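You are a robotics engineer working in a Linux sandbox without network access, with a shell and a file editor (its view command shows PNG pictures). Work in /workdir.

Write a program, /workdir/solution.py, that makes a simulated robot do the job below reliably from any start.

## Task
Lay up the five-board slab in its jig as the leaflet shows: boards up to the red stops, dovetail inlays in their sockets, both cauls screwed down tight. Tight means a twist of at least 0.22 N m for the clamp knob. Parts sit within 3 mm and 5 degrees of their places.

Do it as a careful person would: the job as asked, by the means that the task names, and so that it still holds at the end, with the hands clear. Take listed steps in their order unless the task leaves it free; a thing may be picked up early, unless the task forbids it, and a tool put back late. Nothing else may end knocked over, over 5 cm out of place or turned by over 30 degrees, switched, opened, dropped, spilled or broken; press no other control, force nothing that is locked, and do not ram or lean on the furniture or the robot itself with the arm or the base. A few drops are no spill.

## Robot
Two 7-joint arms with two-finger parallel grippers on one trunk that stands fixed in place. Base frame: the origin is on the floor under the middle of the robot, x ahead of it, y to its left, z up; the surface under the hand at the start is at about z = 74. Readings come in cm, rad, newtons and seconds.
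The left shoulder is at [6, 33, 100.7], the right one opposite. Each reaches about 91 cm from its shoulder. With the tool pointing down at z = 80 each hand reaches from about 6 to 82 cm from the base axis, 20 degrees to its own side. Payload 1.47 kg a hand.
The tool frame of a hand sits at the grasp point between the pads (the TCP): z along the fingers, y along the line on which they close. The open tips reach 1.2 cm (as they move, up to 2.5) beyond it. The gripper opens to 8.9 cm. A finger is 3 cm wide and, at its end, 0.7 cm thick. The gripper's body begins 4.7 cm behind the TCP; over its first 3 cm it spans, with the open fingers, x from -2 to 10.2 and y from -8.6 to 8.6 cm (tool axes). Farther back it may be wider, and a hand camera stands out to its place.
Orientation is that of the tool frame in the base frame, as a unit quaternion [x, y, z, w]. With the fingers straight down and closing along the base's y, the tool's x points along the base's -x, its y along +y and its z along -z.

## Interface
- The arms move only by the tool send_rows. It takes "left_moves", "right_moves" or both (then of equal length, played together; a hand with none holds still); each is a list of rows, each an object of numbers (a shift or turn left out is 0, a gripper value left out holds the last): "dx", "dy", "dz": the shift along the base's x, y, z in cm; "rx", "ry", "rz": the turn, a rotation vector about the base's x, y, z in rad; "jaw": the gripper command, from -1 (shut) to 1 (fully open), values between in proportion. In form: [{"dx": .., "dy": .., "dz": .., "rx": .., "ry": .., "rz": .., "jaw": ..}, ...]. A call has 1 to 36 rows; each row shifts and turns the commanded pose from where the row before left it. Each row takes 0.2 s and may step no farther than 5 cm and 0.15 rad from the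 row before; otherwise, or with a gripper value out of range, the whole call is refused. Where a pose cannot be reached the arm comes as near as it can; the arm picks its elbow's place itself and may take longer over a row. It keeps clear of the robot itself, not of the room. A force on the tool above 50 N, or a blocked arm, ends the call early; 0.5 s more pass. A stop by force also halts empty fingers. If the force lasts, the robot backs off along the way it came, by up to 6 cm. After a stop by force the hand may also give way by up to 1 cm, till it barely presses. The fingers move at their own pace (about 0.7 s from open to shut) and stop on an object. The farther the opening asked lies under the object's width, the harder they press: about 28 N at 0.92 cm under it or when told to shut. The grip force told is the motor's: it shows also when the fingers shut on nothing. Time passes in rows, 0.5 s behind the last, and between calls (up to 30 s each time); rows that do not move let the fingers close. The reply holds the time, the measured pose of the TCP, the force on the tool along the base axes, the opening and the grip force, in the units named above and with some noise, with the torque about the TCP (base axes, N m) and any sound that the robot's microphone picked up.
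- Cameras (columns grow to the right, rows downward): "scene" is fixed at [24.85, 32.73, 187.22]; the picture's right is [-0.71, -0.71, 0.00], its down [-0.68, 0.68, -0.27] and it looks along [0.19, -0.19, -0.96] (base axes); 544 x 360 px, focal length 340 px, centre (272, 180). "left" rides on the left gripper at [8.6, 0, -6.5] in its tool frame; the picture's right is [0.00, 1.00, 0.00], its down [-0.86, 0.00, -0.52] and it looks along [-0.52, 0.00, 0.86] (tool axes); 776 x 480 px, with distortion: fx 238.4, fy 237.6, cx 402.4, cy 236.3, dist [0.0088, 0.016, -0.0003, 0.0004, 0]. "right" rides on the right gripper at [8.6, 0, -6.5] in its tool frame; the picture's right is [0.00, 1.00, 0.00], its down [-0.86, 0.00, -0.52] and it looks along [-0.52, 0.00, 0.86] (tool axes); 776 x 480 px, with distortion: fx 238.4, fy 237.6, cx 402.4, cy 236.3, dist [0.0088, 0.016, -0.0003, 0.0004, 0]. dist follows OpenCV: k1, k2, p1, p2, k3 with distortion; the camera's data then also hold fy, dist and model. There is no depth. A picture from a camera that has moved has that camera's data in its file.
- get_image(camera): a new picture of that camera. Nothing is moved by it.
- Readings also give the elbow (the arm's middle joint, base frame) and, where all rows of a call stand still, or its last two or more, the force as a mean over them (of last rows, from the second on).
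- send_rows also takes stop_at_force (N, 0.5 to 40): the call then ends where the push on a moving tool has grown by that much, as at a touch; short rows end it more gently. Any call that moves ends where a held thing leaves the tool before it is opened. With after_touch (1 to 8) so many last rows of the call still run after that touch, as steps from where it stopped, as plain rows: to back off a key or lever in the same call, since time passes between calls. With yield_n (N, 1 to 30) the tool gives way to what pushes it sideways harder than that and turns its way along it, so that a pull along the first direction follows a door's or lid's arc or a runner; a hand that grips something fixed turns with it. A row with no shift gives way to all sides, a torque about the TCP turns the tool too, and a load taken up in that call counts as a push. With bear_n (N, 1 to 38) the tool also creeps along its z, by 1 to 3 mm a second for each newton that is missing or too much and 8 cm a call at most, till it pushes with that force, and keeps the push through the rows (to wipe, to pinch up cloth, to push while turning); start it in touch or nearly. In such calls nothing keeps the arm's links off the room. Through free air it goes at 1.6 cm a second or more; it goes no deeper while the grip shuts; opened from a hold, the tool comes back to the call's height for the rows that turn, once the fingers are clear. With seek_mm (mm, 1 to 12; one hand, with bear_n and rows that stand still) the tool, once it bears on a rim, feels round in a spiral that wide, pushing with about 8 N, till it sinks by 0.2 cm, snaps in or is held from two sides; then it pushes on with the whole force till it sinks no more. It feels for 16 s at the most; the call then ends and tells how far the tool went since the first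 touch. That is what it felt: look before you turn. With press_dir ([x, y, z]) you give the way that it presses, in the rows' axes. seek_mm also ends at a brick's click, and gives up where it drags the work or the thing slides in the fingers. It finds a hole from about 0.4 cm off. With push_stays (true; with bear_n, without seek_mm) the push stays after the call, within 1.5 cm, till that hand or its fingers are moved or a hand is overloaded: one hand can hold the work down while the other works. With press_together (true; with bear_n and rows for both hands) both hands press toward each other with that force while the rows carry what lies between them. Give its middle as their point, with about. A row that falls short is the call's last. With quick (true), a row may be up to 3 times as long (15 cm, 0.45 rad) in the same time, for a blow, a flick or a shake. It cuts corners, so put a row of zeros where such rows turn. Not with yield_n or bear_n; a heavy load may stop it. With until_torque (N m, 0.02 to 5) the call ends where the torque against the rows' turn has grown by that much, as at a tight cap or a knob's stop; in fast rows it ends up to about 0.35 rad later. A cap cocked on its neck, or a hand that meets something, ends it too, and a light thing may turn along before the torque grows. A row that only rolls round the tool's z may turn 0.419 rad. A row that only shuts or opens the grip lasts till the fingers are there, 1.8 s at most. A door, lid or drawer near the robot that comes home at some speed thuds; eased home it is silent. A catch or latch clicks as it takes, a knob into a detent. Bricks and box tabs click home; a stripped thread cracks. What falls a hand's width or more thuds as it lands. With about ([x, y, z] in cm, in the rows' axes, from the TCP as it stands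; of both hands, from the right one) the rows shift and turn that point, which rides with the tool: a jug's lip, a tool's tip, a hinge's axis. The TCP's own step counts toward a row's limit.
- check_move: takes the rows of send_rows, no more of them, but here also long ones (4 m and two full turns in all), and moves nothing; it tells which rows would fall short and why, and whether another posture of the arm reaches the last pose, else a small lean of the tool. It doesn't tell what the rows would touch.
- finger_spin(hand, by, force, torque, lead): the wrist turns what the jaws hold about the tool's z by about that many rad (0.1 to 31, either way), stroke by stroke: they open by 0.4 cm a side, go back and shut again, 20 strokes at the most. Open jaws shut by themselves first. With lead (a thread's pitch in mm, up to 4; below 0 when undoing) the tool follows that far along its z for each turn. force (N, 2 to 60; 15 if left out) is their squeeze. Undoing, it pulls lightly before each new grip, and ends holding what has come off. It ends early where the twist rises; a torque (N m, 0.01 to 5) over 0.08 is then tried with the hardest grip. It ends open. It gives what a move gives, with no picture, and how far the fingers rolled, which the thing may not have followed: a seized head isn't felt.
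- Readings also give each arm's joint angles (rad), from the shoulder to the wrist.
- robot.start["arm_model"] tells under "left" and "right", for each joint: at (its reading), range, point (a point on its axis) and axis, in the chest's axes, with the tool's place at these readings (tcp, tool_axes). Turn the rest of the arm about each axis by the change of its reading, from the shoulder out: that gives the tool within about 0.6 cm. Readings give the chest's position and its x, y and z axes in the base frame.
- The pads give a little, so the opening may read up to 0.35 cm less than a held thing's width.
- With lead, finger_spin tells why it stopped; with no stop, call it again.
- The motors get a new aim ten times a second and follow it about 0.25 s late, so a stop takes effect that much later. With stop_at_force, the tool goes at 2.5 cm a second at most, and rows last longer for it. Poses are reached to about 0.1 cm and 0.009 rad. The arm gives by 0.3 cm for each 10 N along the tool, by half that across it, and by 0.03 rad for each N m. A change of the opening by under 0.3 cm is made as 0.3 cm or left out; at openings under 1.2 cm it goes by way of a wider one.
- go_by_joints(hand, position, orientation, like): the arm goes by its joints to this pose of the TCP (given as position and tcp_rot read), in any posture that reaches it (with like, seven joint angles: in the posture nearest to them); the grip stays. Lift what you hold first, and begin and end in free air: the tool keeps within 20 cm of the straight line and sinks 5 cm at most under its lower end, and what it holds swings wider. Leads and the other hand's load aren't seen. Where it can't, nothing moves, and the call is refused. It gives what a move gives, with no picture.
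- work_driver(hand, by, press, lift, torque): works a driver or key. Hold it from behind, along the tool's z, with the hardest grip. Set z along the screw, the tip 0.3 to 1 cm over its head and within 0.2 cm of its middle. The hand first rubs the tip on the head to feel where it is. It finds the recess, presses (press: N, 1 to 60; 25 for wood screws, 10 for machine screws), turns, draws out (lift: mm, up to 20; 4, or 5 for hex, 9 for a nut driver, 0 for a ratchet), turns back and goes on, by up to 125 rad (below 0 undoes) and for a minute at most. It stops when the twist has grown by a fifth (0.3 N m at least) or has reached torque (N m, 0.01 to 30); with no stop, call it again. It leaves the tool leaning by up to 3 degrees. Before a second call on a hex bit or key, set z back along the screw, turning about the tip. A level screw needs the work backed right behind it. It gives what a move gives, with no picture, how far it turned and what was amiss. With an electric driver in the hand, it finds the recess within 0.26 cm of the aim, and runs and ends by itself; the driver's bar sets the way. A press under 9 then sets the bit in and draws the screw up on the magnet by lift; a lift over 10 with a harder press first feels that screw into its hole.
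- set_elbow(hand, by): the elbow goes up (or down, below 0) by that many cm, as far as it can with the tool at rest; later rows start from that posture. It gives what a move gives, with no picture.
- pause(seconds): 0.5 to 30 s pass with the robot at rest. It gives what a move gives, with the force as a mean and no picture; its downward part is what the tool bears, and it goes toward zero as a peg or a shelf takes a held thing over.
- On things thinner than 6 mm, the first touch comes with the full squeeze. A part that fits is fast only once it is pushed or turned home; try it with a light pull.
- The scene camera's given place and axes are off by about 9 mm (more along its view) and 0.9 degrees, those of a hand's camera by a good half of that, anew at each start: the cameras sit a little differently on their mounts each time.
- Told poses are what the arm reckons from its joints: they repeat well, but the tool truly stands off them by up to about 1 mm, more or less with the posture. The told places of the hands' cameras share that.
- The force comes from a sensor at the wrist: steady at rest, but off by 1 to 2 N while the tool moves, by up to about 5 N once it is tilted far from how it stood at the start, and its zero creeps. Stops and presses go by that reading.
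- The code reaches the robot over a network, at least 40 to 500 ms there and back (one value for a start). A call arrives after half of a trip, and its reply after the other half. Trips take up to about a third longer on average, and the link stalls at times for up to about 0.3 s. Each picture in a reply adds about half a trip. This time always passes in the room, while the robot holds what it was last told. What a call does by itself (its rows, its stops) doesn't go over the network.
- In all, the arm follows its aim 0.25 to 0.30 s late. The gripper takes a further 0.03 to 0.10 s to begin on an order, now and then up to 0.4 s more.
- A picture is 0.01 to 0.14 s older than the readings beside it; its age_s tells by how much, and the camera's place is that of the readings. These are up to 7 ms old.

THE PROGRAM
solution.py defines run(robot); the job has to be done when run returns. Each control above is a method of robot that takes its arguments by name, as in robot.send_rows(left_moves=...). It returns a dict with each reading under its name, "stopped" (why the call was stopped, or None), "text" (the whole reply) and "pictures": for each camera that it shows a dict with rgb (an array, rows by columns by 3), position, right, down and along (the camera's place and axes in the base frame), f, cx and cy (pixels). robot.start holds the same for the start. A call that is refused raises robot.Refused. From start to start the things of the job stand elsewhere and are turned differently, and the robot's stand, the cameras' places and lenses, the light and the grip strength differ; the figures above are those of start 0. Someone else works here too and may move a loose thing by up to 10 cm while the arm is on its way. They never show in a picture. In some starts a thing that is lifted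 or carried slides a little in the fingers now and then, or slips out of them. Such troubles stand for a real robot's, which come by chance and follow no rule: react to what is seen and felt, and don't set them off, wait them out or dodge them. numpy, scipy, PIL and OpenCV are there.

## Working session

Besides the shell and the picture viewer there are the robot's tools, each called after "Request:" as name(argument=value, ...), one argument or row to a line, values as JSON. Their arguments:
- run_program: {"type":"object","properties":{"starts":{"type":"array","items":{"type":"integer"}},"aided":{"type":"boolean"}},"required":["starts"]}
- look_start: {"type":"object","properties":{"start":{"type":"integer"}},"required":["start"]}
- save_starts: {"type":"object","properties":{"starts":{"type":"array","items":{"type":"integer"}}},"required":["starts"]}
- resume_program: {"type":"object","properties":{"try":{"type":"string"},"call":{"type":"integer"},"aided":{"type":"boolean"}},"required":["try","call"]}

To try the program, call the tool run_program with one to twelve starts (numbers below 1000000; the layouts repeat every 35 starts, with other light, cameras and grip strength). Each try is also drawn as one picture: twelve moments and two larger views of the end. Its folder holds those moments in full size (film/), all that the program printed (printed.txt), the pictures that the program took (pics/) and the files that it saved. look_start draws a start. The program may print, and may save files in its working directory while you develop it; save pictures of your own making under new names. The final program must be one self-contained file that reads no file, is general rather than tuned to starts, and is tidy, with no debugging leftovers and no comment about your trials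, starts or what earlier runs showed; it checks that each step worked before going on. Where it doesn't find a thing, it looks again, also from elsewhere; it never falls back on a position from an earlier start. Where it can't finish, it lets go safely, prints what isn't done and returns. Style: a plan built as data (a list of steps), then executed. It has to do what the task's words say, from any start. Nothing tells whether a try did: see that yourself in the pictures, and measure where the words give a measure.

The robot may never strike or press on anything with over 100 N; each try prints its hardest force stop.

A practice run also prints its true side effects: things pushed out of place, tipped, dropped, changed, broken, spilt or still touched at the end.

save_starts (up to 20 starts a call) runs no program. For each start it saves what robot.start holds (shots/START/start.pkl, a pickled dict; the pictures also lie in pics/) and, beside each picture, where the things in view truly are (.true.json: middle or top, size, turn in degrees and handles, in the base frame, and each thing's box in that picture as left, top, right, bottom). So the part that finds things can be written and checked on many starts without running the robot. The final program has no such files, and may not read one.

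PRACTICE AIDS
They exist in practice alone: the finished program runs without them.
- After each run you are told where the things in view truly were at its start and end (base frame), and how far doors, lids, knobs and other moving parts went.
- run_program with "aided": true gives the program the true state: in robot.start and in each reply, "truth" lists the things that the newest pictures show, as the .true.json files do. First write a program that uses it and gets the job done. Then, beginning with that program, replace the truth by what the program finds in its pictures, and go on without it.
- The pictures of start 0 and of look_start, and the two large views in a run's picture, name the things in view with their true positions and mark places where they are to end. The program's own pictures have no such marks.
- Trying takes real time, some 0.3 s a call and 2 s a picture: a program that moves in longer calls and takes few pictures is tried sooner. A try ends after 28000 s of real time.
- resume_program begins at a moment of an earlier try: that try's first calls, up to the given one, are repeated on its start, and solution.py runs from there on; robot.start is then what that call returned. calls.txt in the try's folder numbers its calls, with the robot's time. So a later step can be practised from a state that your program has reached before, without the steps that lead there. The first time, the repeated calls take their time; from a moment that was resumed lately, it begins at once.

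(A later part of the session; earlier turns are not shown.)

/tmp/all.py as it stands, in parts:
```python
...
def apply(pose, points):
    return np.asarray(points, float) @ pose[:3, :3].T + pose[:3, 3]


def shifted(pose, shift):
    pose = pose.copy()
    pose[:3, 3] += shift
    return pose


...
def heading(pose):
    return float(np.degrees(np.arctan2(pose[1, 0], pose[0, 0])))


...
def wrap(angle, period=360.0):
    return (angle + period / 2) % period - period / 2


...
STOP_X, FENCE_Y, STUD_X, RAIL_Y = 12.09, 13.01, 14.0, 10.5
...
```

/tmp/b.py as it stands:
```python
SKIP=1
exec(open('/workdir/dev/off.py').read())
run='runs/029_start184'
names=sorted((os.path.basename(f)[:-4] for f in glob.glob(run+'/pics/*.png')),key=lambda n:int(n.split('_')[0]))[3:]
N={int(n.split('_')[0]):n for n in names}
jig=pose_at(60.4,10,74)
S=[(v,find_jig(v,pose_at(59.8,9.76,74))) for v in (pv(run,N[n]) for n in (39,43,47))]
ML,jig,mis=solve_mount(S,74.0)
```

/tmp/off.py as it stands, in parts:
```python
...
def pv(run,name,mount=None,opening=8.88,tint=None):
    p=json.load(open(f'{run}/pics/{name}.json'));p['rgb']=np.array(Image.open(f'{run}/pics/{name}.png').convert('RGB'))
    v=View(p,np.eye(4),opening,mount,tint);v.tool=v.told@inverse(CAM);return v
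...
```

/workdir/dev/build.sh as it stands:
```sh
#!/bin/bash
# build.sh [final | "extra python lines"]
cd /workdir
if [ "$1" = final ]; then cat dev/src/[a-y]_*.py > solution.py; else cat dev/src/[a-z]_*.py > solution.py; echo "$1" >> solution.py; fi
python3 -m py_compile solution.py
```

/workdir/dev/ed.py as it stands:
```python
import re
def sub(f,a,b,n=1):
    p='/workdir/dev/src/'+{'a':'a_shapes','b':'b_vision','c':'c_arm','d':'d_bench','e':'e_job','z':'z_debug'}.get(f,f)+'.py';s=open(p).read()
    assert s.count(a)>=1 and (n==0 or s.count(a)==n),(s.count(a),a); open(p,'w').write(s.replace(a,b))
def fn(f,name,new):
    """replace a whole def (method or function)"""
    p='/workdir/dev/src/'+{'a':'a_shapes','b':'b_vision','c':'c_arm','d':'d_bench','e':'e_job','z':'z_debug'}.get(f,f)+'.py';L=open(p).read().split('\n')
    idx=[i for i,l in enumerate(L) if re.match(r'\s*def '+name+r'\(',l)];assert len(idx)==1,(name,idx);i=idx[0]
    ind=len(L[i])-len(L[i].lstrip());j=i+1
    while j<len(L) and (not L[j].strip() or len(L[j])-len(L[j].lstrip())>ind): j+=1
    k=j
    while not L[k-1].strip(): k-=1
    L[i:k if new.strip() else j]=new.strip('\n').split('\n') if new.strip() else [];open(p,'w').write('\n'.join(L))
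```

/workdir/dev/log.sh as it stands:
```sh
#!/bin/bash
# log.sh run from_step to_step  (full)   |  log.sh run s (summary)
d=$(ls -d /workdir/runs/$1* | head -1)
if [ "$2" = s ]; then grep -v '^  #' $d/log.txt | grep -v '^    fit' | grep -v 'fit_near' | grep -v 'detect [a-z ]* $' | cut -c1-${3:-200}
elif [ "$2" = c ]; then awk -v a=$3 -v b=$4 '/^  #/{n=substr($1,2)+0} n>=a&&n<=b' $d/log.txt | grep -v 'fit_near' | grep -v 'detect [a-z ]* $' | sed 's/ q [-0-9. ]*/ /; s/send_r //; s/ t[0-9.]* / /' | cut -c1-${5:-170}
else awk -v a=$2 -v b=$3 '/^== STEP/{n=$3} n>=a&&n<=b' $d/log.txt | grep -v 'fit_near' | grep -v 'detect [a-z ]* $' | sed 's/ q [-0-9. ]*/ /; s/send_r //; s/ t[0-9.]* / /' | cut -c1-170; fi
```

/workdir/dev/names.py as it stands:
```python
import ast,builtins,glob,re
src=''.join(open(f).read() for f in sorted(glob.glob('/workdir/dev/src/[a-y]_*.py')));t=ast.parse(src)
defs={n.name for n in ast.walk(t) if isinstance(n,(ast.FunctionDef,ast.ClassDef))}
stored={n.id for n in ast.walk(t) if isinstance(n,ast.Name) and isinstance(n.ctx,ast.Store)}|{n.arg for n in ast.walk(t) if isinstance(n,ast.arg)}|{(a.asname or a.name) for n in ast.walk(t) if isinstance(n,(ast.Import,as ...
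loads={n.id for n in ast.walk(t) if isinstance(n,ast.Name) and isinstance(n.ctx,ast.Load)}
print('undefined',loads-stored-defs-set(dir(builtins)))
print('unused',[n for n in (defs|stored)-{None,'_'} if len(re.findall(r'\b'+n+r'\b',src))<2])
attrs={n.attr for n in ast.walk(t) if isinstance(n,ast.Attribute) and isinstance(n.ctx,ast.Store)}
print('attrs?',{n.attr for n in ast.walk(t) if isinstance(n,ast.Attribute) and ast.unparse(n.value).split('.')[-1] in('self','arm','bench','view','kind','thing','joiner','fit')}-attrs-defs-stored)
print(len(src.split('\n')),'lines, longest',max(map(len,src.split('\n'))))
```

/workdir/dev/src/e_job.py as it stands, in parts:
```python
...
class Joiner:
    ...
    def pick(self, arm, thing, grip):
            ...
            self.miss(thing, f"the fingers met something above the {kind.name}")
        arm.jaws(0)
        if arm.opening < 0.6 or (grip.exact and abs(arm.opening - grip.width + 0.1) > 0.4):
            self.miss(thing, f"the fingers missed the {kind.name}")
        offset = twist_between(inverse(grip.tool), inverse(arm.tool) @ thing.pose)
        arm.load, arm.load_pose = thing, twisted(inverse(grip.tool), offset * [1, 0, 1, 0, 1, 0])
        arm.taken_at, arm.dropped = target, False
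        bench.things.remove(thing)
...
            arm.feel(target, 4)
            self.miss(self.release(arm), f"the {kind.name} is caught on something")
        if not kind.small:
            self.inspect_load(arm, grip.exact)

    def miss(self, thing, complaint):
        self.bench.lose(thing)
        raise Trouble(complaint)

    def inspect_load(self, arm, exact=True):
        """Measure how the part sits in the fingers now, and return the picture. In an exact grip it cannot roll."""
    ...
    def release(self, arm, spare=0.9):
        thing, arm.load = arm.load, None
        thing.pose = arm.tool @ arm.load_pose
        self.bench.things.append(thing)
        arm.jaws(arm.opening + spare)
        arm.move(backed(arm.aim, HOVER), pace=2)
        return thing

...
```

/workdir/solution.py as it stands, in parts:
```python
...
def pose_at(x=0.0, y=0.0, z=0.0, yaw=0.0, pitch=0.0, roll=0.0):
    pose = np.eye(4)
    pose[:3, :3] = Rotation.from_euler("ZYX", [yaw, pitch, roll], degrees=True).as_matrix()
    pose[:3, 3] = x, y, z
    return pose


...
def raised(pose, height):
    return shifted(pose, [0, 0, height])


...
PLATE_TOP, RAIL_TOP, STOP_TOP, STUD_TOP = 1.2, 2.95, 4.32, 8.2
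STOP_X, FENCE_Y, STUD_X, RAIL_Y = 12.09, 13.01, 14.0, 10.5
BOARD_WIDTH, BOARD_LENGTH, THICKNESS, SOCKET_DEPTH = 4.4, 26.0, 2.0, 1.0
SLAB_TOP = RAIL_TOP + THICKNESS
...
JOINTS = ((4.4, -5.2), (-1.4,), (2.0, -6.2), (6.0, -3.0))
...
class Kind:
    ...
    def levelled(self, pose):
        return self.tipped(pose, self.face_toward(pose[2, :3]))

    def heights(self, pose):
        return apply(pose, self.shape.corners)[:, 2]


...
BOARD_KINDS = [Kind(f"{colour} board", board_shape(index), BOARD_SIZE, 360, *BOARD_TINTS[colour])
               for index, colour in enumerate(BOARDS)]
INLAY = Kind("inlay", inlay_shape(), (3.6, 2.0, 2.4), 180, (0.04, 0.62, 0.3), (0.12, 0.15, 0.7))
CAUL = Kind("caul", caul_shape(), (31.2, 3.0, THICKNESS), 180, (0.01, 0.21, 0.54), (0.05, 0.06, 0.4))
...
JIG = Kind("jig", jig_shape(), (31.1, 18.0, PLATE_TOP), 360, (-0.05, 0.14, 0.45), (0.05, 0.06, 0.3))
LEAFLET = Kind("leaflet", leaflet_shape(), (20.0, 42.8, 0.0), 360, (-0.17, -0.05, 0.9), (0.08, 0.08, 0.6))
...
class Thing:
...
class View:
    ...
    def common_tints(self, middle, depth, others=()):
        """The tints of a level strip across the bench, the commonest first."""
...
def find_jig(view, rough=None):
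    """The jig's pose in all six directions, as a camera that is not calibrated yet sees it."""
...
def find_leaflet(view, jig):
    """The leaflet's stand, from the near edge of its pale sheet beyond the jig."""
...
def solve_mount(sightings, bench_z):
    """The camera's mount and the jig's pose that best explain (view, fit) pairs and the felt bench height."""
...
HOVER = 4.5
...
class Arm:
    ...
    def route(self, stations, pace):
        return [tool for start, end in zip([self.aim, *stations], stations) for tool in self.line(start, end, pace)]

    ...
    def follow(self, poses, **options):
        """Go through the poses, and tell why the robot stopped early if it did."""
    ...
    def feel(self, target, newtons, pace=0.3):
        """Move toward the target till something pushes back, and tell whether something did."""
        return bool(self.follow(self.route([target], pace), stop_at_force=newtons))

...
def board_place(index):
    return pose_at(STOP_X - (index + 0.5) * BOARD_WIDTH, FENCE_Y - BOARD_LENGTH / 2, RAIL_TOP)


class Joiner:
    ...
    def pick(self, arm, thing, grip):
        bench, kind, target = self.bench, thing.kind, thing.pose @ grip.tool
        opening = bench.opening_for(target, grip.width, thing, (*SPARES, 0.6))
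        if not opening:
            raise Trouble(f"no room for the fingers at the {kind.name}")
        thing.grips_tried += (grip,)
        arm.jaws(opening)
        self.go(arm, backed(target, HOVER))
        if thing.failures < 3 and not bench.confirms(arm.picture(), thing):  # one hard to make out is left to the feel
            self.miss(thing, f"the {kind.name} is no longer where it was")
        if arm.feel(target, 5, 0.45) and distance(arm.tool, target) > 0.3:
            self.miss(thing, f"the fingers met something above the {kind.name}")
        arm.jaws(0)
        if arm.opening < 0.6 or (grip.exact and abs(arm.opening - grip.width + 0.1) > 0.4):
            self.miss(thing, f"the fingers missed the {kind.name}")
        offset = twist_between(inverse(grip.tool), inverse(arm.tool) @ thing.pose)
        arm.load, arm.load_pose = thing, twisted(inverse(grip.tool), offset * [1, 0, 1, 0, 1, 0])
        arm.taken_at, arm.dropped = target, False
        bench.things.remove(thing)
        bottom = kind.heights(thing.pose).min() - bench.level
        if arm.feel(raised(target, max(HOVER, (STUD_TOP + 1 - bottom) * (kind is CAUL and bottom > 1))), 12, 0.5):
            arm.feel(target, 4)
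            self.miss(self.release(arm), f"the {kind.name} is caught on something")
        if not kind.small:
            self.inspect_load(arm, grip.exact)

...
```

```bash
cd /workdir && cat > /tmp/e.py <<'E'
exec(open('/workdir/dev/ed.py').read())
sub('e','''        bottom = kind.heights(thing.pose).min() - bench.level
        if arm.feel(raised(target, max(HOVER, (STUD_TOP + 1 - bottom) * (kind is CAUL and bottom > 1))), 12, 0.5):
            arm.feel(target, 4)
''','''        lifts = [raised(target, HOVER)]
        if kind is CAUL and kind.heights(thing.pose).min() > bench.level + 1:  # on a stud it jams unless it is level
            level = kind.levelled(thing.pose)
            level = raised(level, kind.heights(thing.pose).max() - kind.heights(level).max())
            rise = max(3, bench.level + STUD_TOP + 1 - kind.heights(level).min())
            lifts = [raised(level @ grip.tool, height) for height in (0, rise)]
        if arm.follow(arm.route(lifts, 0.5), stop_at_force=12):
            arm.feel(target, 4)
''')
E
python3 /tmp/e.py; tail -3 runs/029_start184/calls.txt; cat > /tmp/a.py <<'E'
exec(open('/tmp/b.py').read())
SR=[(v,find_jig(v,jig)) for v in (pv(run,N[n]) for n in (60,63,67))];MR,jr,_=solve_mount(SR,74.0)
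tint=lambda S:np.median([v.common_tints(jig[:3,3],19,[Thing(JIG,jig)])[0] for v,_ in S],axis=0)
v=pv(run,N[6],ML,tint=tint(S));leaf=find_leaflet(v,jig).pose
things=[Thing(JIG,jr),Thing(LEAFLET,leaf)]+[Thing(k,jr@board_place(i),True) for i,k in enumerate(BOARD_KINDS)]
things+=[Thing(INLAY,jr@pose_at(STOP_X-(i+1)*BOARD_WIDTH,y,SLAB_TOP-1),True) for i,s in enumerate(JOINTS) for y in s]+[Thing(CAUL,pose_at(62.8,-7.9,74,7))]
A=lambda x:('A',x.tolist())
st=dict(n=1077,step=18,jig=A(jr),parked=['left','right'],things=[('T',dict(kind=('K',t.kind.name),pose=A(t.pose),placed=('V',t.placed))) for t in things],
 arms=[dict(mount=A(ML),jig=A(jig),bench_tint=A(tint(S))),dict(mount=A(MR),jig=A(jr),bench_tint=A(tint(SR)))])
open('/tmp/st184.txt','w').write(repr(st))
E
OMP_NUM_THREADS=1 python3 /tmp/a.py && dev/build.sh "RESUME=$(cat /tmp/st184.txt)
LOST=[(CAUL,60.6,19.7)]
UNTIL=21"
```

```text
1075 1792.0 s send_rows
1076 1795.6 s send_rows
1077 1796.6 s send_rows
```

Request:
resume_program(
  try="029_start184",
  call=1077,
  aided=true,
)

```text
start 184: the program ran to its end; ended at 2040 s after 150 calls; force stops 0; side effects: none; picture: runs/030_start184/film.png
truly, at the start (base frame, cm): grey slab board middle [60.8, 41.5, 75.0], turned -89.0 degrees; dovetail inlay middle [61.7, -37.1, 75.2], turned 152.0 degrees; dovetail inlay middle [43.4, -0.7, 75.2], turned 11.0 degrees; pink slab board middle [78.1, 28.7, 75.0], turned 93.0 degrees; dovetail inlay middle [79.5, -18.9, 75.2], turned -92.0 degrees; dovetail inlay middle [56.7, -31.1, 75.2], turned 6.0 degrees; cream slab board middle [46.0, 40.6, 75.0], turned -89.0 degrees; dovetail inlay middle [80.0, -25.8, 75.2], turned -68.0 degrees; red slab board middle [68.2, 41.5, 75.0], turned 91.0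 degrees; dovetail inlay middle [52.4, -29.8, 75.2], turned -180.0 degrees; dovetail inlay middle [81.4, 4.6, 75.2], turned -34.0 degrees; brown slab board middle [52.9, 50.9, 75.0], turned 93.0 degrees; clamping caul middle [62.5, -8.1, 75.0], turned -89.0 degrees; clamping caul middle [60.1, -13.8, 75.0], turned -91.0 degrees; clamp knob middle [46.2, -32.3, 75.0], turned 155.0 degrees; clamp knob middle [74.8, -35.1, 75.0], turned 98.0 degrees
truly, at the end (base frame, cm): grey slab board middle [52.8, 10.0, 78.0], turned -90.0 degrees; dovetail inlay middle [55.0, 16.0, 79.2], turned -90.0 degrees; dovetail inlay middle [68.1, 4.8, 79.2], turned 91.0 degrees; pink slab board middle [57.2, 10.0, 78.0], turned -90.0 degrees; dovetail inlay middle [63.8, 8.7, 79.2], turned -90.0 degrees; dovetail inlay middle [59.4, 12.1, 79.2], turned 90.0 degrees; cream slab board middle [61.6, 10.0, 78.0], turned -90.0 degrees; red slab board middle [66.0, 10.0, 78.0], turned -90.0 degrees; dovetail inlay middle [59.4, 3.9, 79.2], turned -90.0 degrees; dovetail inlay middle [68.2, 14.5, 79.2], turned -90.0 degrees; brown slab board middle [70.4, 10.0, 78.0], turned -90.0 degrees; clamping caul middle [60.5, -0.6, 80.0], turned 90.0 degrees; clamping caul middle [60.5, 20.5, 80.0], turned 90.0 degrees; clamp knob middle [46.2, -32.3, 75.0], turned 155.0 degrees; clamp knob middle [74.8, -35.1, 75.0], turned 98.0 degrees; clamp knob middle [72.2, -24.8, 75.0], turned -17.0 degrees
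fit the left caul: the caul is caught on something
fit the left caul: the caul is caught on something
fit the left caul: the caul is caught on something
```

```bash
cd /workdir; dev/log.sh 030_start184 s 210 | grep -v detect | grep -v inspect_load | head -30; dev/log.sh 030_start184 19 19 | grep -B2 -A2 'stop_at=12' | cut -c1-150 | head -34
```

```text
== STEP 18 move the knobs into the open after call 1077 cpu 1
 > look_round caul [60.6 19.7 76.5] 10 views 3 -> [60.6  19.66 81.76] (60.48 19.71 80.77|3.5 6.3 3.3) slant 7 sup 0.92 TRUE [('clamp', [60.6, 19.7, 81.8], 93.0, 7)]
== STEP 19 fit the left caul after call 1095 cpu 13
 > release caul in jig (0.03 9.74 6.67|3.2 4.7 2.4)
 > lose caul (60.46 19.78 80.67|3.3 4.7 2.4) by miss TRUE [('clamp', [60.6, 19.7, 81.8], 93.0, 7)]
!! #1109 fit the left caul: the caul is caught on something
 > look_round caul [60.55 19.74 76.5 ] 10 views 3 -> [60.56 19.67 81.79] (60.45 19.71 80.79|3.5 6.2 2.6) slant 7 sup 0.89 TRUE [('clamp', [60.6, 19.7, 81.8], 93.0, 7)]
 > release caul in jig (0.03 9.75 6.69|3.1 4.5 2.0)
 > lose caul (60.46 19.78 80.69|3.2 4.5 2.0) by miss TRUE [('clamp', [60.6, 19.8, 81.9], 93.0, 7)]
!! #1136 fit the left caul: the caul is caught on something
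 > look_round caul [60.54 19.75 76.5 ] 10 views 3 -> [60.59 19.7  81.77] (60.48 19.73 80.78|3.4 6.3 2.4) slant 7 sup 0.89 TRUE [('clamp', [60.6, 19.8, 81.9], 93.0, 7)]
 > release caul in jig (0.06 9.57 6.63|3.6 4.1 1.5)
 > lose caul (60.49 19.60 80.63|3.7 4.1 1.5) by miss TRUE [('clamp', [60.6, 19.6, 80.0], 94.0, 0)]
!! #1163 fit the left caul: the caul is caught on something
 > look_round caul [60.56 19.58 76.5 ] 10 views 3 -> [60.55 19.49 79.92] (60.55 19.49 78.92|4.0 0.1 -0.1) slant 0 sup 0.89 TRUE [('clamp', [60.6, 19.6, 80.0], 94.0, 0)]
 > pick left caul (60.54 19.49 78.93|4.0 0.0 -0.0) grip (6.12 0.00 2.91|0.0 10.0 0.0) exact True load (-5.58 -0.00 3.96|0.0 10.0 0.0)
 > release caul in jig (0.09 10.48 4.97|-0.2 -0.1 -0.1)
== STEP 20 fit the right caul after call 1201 cpu 45
 > pick left caul (62.73 -7.95 73.99|6.5 0.0 -0.0) grip (-5.70 0.00 2.74|180.0 0.0 0.0) exact True load (-5.81 0.00 2.81|180.0 -0.0 0.0)
 > release caul in jig (0.08 -10.62 4.99|179.8 0.1 0.1)
== STEP 21 run down the far left knob after call 1227 cpu 45
real 239 s, cpu 45, pics 31
  #1104 l 13 stop_at=5 (66.45 19.92 82.90|3.4 6.2 3.1) F [-0.3, -0.4, 0.1] Tz 0.02 w 5.02 
  #1105 l 1 (66.44 19.95 82.91|3.4 6.2 3.1) F [-0.39, 0.08, 0.35] Tz 0.02 w 3.0 
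  #1106 l 15 stop_at=12 (66.35 20.00 82.97|3.3 4.4 2.4) F [-2.4, 1.0, 1.6] Tz -0.01 w 3.0 {'stopped': "stopped in row 4 (left hand): touch"}
  #1107 l 1 stop_at=4 (66.36 20.00 82.97|3.3 4.6 2.4) F [1.1, 0.3, 0.6] Tz 0.03 w 3.0 {'stopped': "stopped in row 1 (left hand): touch"}
  #1108 l 1 (66.34 20.02 82.97|3.3 3.7 1.8) F [-0.05, 0.11, 0.32] Tz 0.04 w 3.91 
--
  #1131 l 12 stop_at=5 (66.38 20.00 82.92|3.6 6.0 2.6) F [-0.3, -0.2, 0.5] Tz 0.03 w 5.02 
  #1132 l 1 (66.39 19.99 82.94|3.6 6.0 2.7) F [-0.35, -0.01, 0.52] Tz 0.05 w 3.0 
  #1133 l 15 stop_at=12 (66.32 20.00 83.01|3.3 4.3 2.2) F [-3.9, 1.5, 1.1] Tz -0.04 w 3.0 {'stopped': "stopped in row 4 (left hand): touch"}
  #1134 l 1 stop_at=4 (66.32 20.01 83.00|3.2 4.3 2.0) F [0.6, -0.2, -0.3] Tz 0.05 w 3.0 {'stopped': "stopped in row 1 (left hand): touch"}
  #1135 l 1 (66.41 20.01 83.01|3.2 3.9 1.7) F [-0.6, 0.07, 0.65] Tz 0.03 w 3.91 
--
  #1158 l 13 stop_at=5 (66.03 19.94 83.09|3.0 -3.7 2.5) F [0.0, -0.3, 0.3] Tz 0.05 w 5.02 
  #1159 l 1 (66.03 19.97 83.13|3.0 -3.7 2.5) F [-0.32, 0.19, 0.56] Tz 0.04 w 3.0 
  #1160 l 15 stop_at=12 (65.94 20.02 83.19|2.8 -5.4 1.9) F [-3.8, 1.6, 1.2] Tz -0.02 w 3.0 {'stopped': "stopped in row 4 (left hand): touch"}
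  #1161 l 1 stop_at=4 (65.95 19.88 83.18|3.5 -5.9 1.5) F [0.0, -1.9, 0.6] Tz 0.35 w 3.0 {'stopped': "stopped in row 1 (left hand): touch"}
  #1162 l 1 (65.99 19.99 83.17|3.0 -6.3 1.4) F [-0.38, -0.41, 0.35] Tz 0.03 w 3.91 
--
  #1183 l 13 stop_at=5 (66.69 19.95 81.89|4.0 10.1 0.0) F [-0.1, 0.2, 0.2] Tz 0.04 w 5.02 
  #1184 l 1 (66.69 19.95 81.91|4.0 10.1 -0.1) F [-0.23, 0.27, 0.35] Tz 0.04 w 3.0 
  #1185 l 12 stop_at=12 (66.71 19.91 86.14|4.0 10.0 -0.1) F [-0.1, -0.1, -1.0] Tz 0.02 w 3.0 
  #1186 l 1 (66.71 19.91 86.14|4.0 10.0 -0.1) F [-0.22, 0.01, -0.97] Tz 0.02 w 3.0 
  #1187 PIC left
```

```bash
cd /workdir && cp /tmp/src_v8/e_job.py dev/src/e_job.py && cat > /tmp/e.py <<'E'
exec(open('/workdir/dev/ed.py').read())
sub('e','''            arm.feel(target, 4)
            self.miss(self.release(arm), f"the {kind.name} is caught on something")
        if not kind.small:
            self.inspect_load(arm, grip.exact)
''','''            arm.feel(target, 4)
            if kind is CAUL and bottom > 1:
                self.unjam(arm, thing.pose, grip)
            self.miss(self.release(arm), f"the {kind.name} is caught on something")
        if not kind.small:
            self.inspect_load(arm, grip.exact)

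    def unjam(self, arm, caul, grip):
        """Swing a caul that is cocked on one stud off the top of the other, and lay it flat."""
        hole = min(apply(caul, [(-STUD_X, 0, 1), (STUD_X, 0, 1)]), key=lambda point: point[2])
        askew = wrap(heading(caul) - heading(self.bench.jig), 180)
        swung = pose_at(*hole, np.copysign(max(0, 5 - abs(askew)), askew)) @ shifted(caul, -hole)
        flat = CAUL.levelled(swung)
        flat = raised(flat, hole[2] - 1 - flat[2, 3])
        arm.follow(arm.route([swung @ grip.tool, flat @ grip.tool], 0.2), stop_at_force=12)
''')
E
python3 /tmp/e.py; dev/build.sh "RESUME=$(cat /tmp/st184.txt)
LOST=[(CAUL,60.6,19.7)]
UNTIL=20"
```

```text
(no output)
```

Request:
resume_program(
  try="029_start184",
  call=1077,
  aided=true,
)

```text
start 184: the program ran to its end; ended at 1913 s after 72 calls; force stops 0; side effects: none; picture: runs/031_start184/film.png
truly, at the start (base frame, cm): grey slab board middle [60.8, 41.5, 75.0], turned -89.0 degrees; dovetail inlay middle [61.7, -37.1, 75.2], turned 152.0 degrees; dovetail inlay middle [43.4, -0.7, 75.2], turned 11.0 degrees; pink slab board middle [78.1, 28.7, 75.0], turned 93.0 degrees; dovetail inlay middle [79.5, -18.9, 75.2], turned -92.0 degrees; dovetail inlay middle [56.7, -31.1, 75.2], turned 6.0 degrees; cream slab board middle [46.0, 40.6, 75.0], turned -89.0 degrees; dovetail inlay middle [80.0, -25.8, 75.2], turned -68.0 degrees; red slab board middle [68.2, 41.5, 75.0], turned 91.0 degrees; dovetail inlay middle [52.4, -29.8, 75.2], turned -180.0 degrees; dovetail inlay middle [81.4, 4.6, 75.2], turned -34.0 degrees; brown slab board middle [52.9, 50.9, 75.0], turned 93.0 degrees; clamping caul middle [62.5, -8.1, 75.0], turned -89.0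 degrees; clamping caul middle [60.1, -13.8, 75.0], turned -91.0 degrees; clamp knob middle [46.2, -32.3, 75.0], turned 155.0 degrees; clamp knob middle [74.8, -35.1, 75.0], turned 98.0 degrees
truly, at the end (base frame, cm): grey slab board middle [52.8, 10.0, 78.0], turned -90.0 degrees; dovetail inlay middle [55.0, 16.0, 79.2], turned -90.0 degrees; dovetail inlay middle [68.1, 4.8, 79.2], turned 91.0 degrees; pink slab board middle [57.2, 10.0, 78.0], turned -90.0 degrees; dovetail inlay middle [63.8, 8.7, 79.2], turned -90.0 degrees; dovetail inlay middle [59.4, 12.1, 79.2], turned 90.0 degrees; cream slab board middle [61.6, 10.0, 78.0], turned -90.0 degrees; dovetail inlay middle [55.0, 7.0, 79.2], turned -90.0 degrees; red slab board middle [66.0, 10.0, 78.0], turned -90.0 degrees; dovetail inlay middle [59.4, 3.9, 79.2], turned -90.0 degrees; dovetail inlay middle [68.2, 14.5, 79.2], turned -90.0 degrees; brown slab board middle [70.4, 10.0, 78.0], turned -90.0 degrees; clamping caul middle [62.8, -7.9, 75.0], turned -83.0 degrees; clamping caul middle [60.5, 20.5, 80.0], turned 90.0 degrees; clamp knob middle [46.2, -32.3, 75.0], turned 155.0 degrees; clamp knob middle [74.8, -35.1, 75.0], turned 98.0 degrees
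fit the left caul: the caul is caught on something
```

```bash
cd /workdir; dev/log.sh 031_start184 c 1105 1111 150; dev/build.sh final && python3 dev/names.py; cp solution.py /tmp/solution_final_v9.py; rm -rf /tmp/src_v9; cp -r dev/src /tmp/src_v9; grep -n -E 'DEV|truth|open\(|pickle' solution.py; diff /tmp/solution_final_v8.py solution.py | grep -c '^[<>]'
```

```text
  #1105 l 1 (66.45 19.93 82.90|3.7 6.1 3.3) F [0.2, 0.22, 0.54] Tz 0.05 w 3.0 
  #1106 l 11 stop_at=12 (66.46 19.97 82.92|3.4 6.2 3.4) F [-0.5, 0.6, 0.6] Tz -0.12 w 3.0 {'stopped': "stopped in row 4 (left hand): touch"}
  #1107 l 1 stop_at=4 (66.46 19.97 82.92|3.4 6.1 3.4) F [0.2, 0.7, 0.5] Tz -0.09 w 3.0 
  #1108 l 11 stop_at=12 (66.33 19.73 81.97|4.9 0.1 0.2) F [0.1, -0.2, 0.3] Tz 0.03 w 3.0 
  #1109 l 1 (66.34 19.72 81.98|4.9 0.1 0.2) F [-0.07, -0.08, 0.26] Tz 0.03 w 3.91 
  #1110 l 5 (66.30 19.74 86.51|4.9 0.1 0.2) F [0.0, -0.1, 0.4] Tz 0.03 w 3.91 
 > release caul in jig (0.20 9.22 5.23|4.8 0.2 0.2)
 > lose caul (60.63 19.25 79.23|4.9 0.2 0.2) by miss TRUE [('clamp', [60.6, 19.2, 80.0], 95.0, 0)]
!! #1110 fit the left caul: the caul is caught on something
  #1111 l 1 (66.30 19.75 86.50|4.9 0.1 0.2) F [-0.03, -0.11, 0.27] Tz 0.04 w 5.13 
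undefined set()
unused []
attrs? set()
1990 lines, longest 120
17
```

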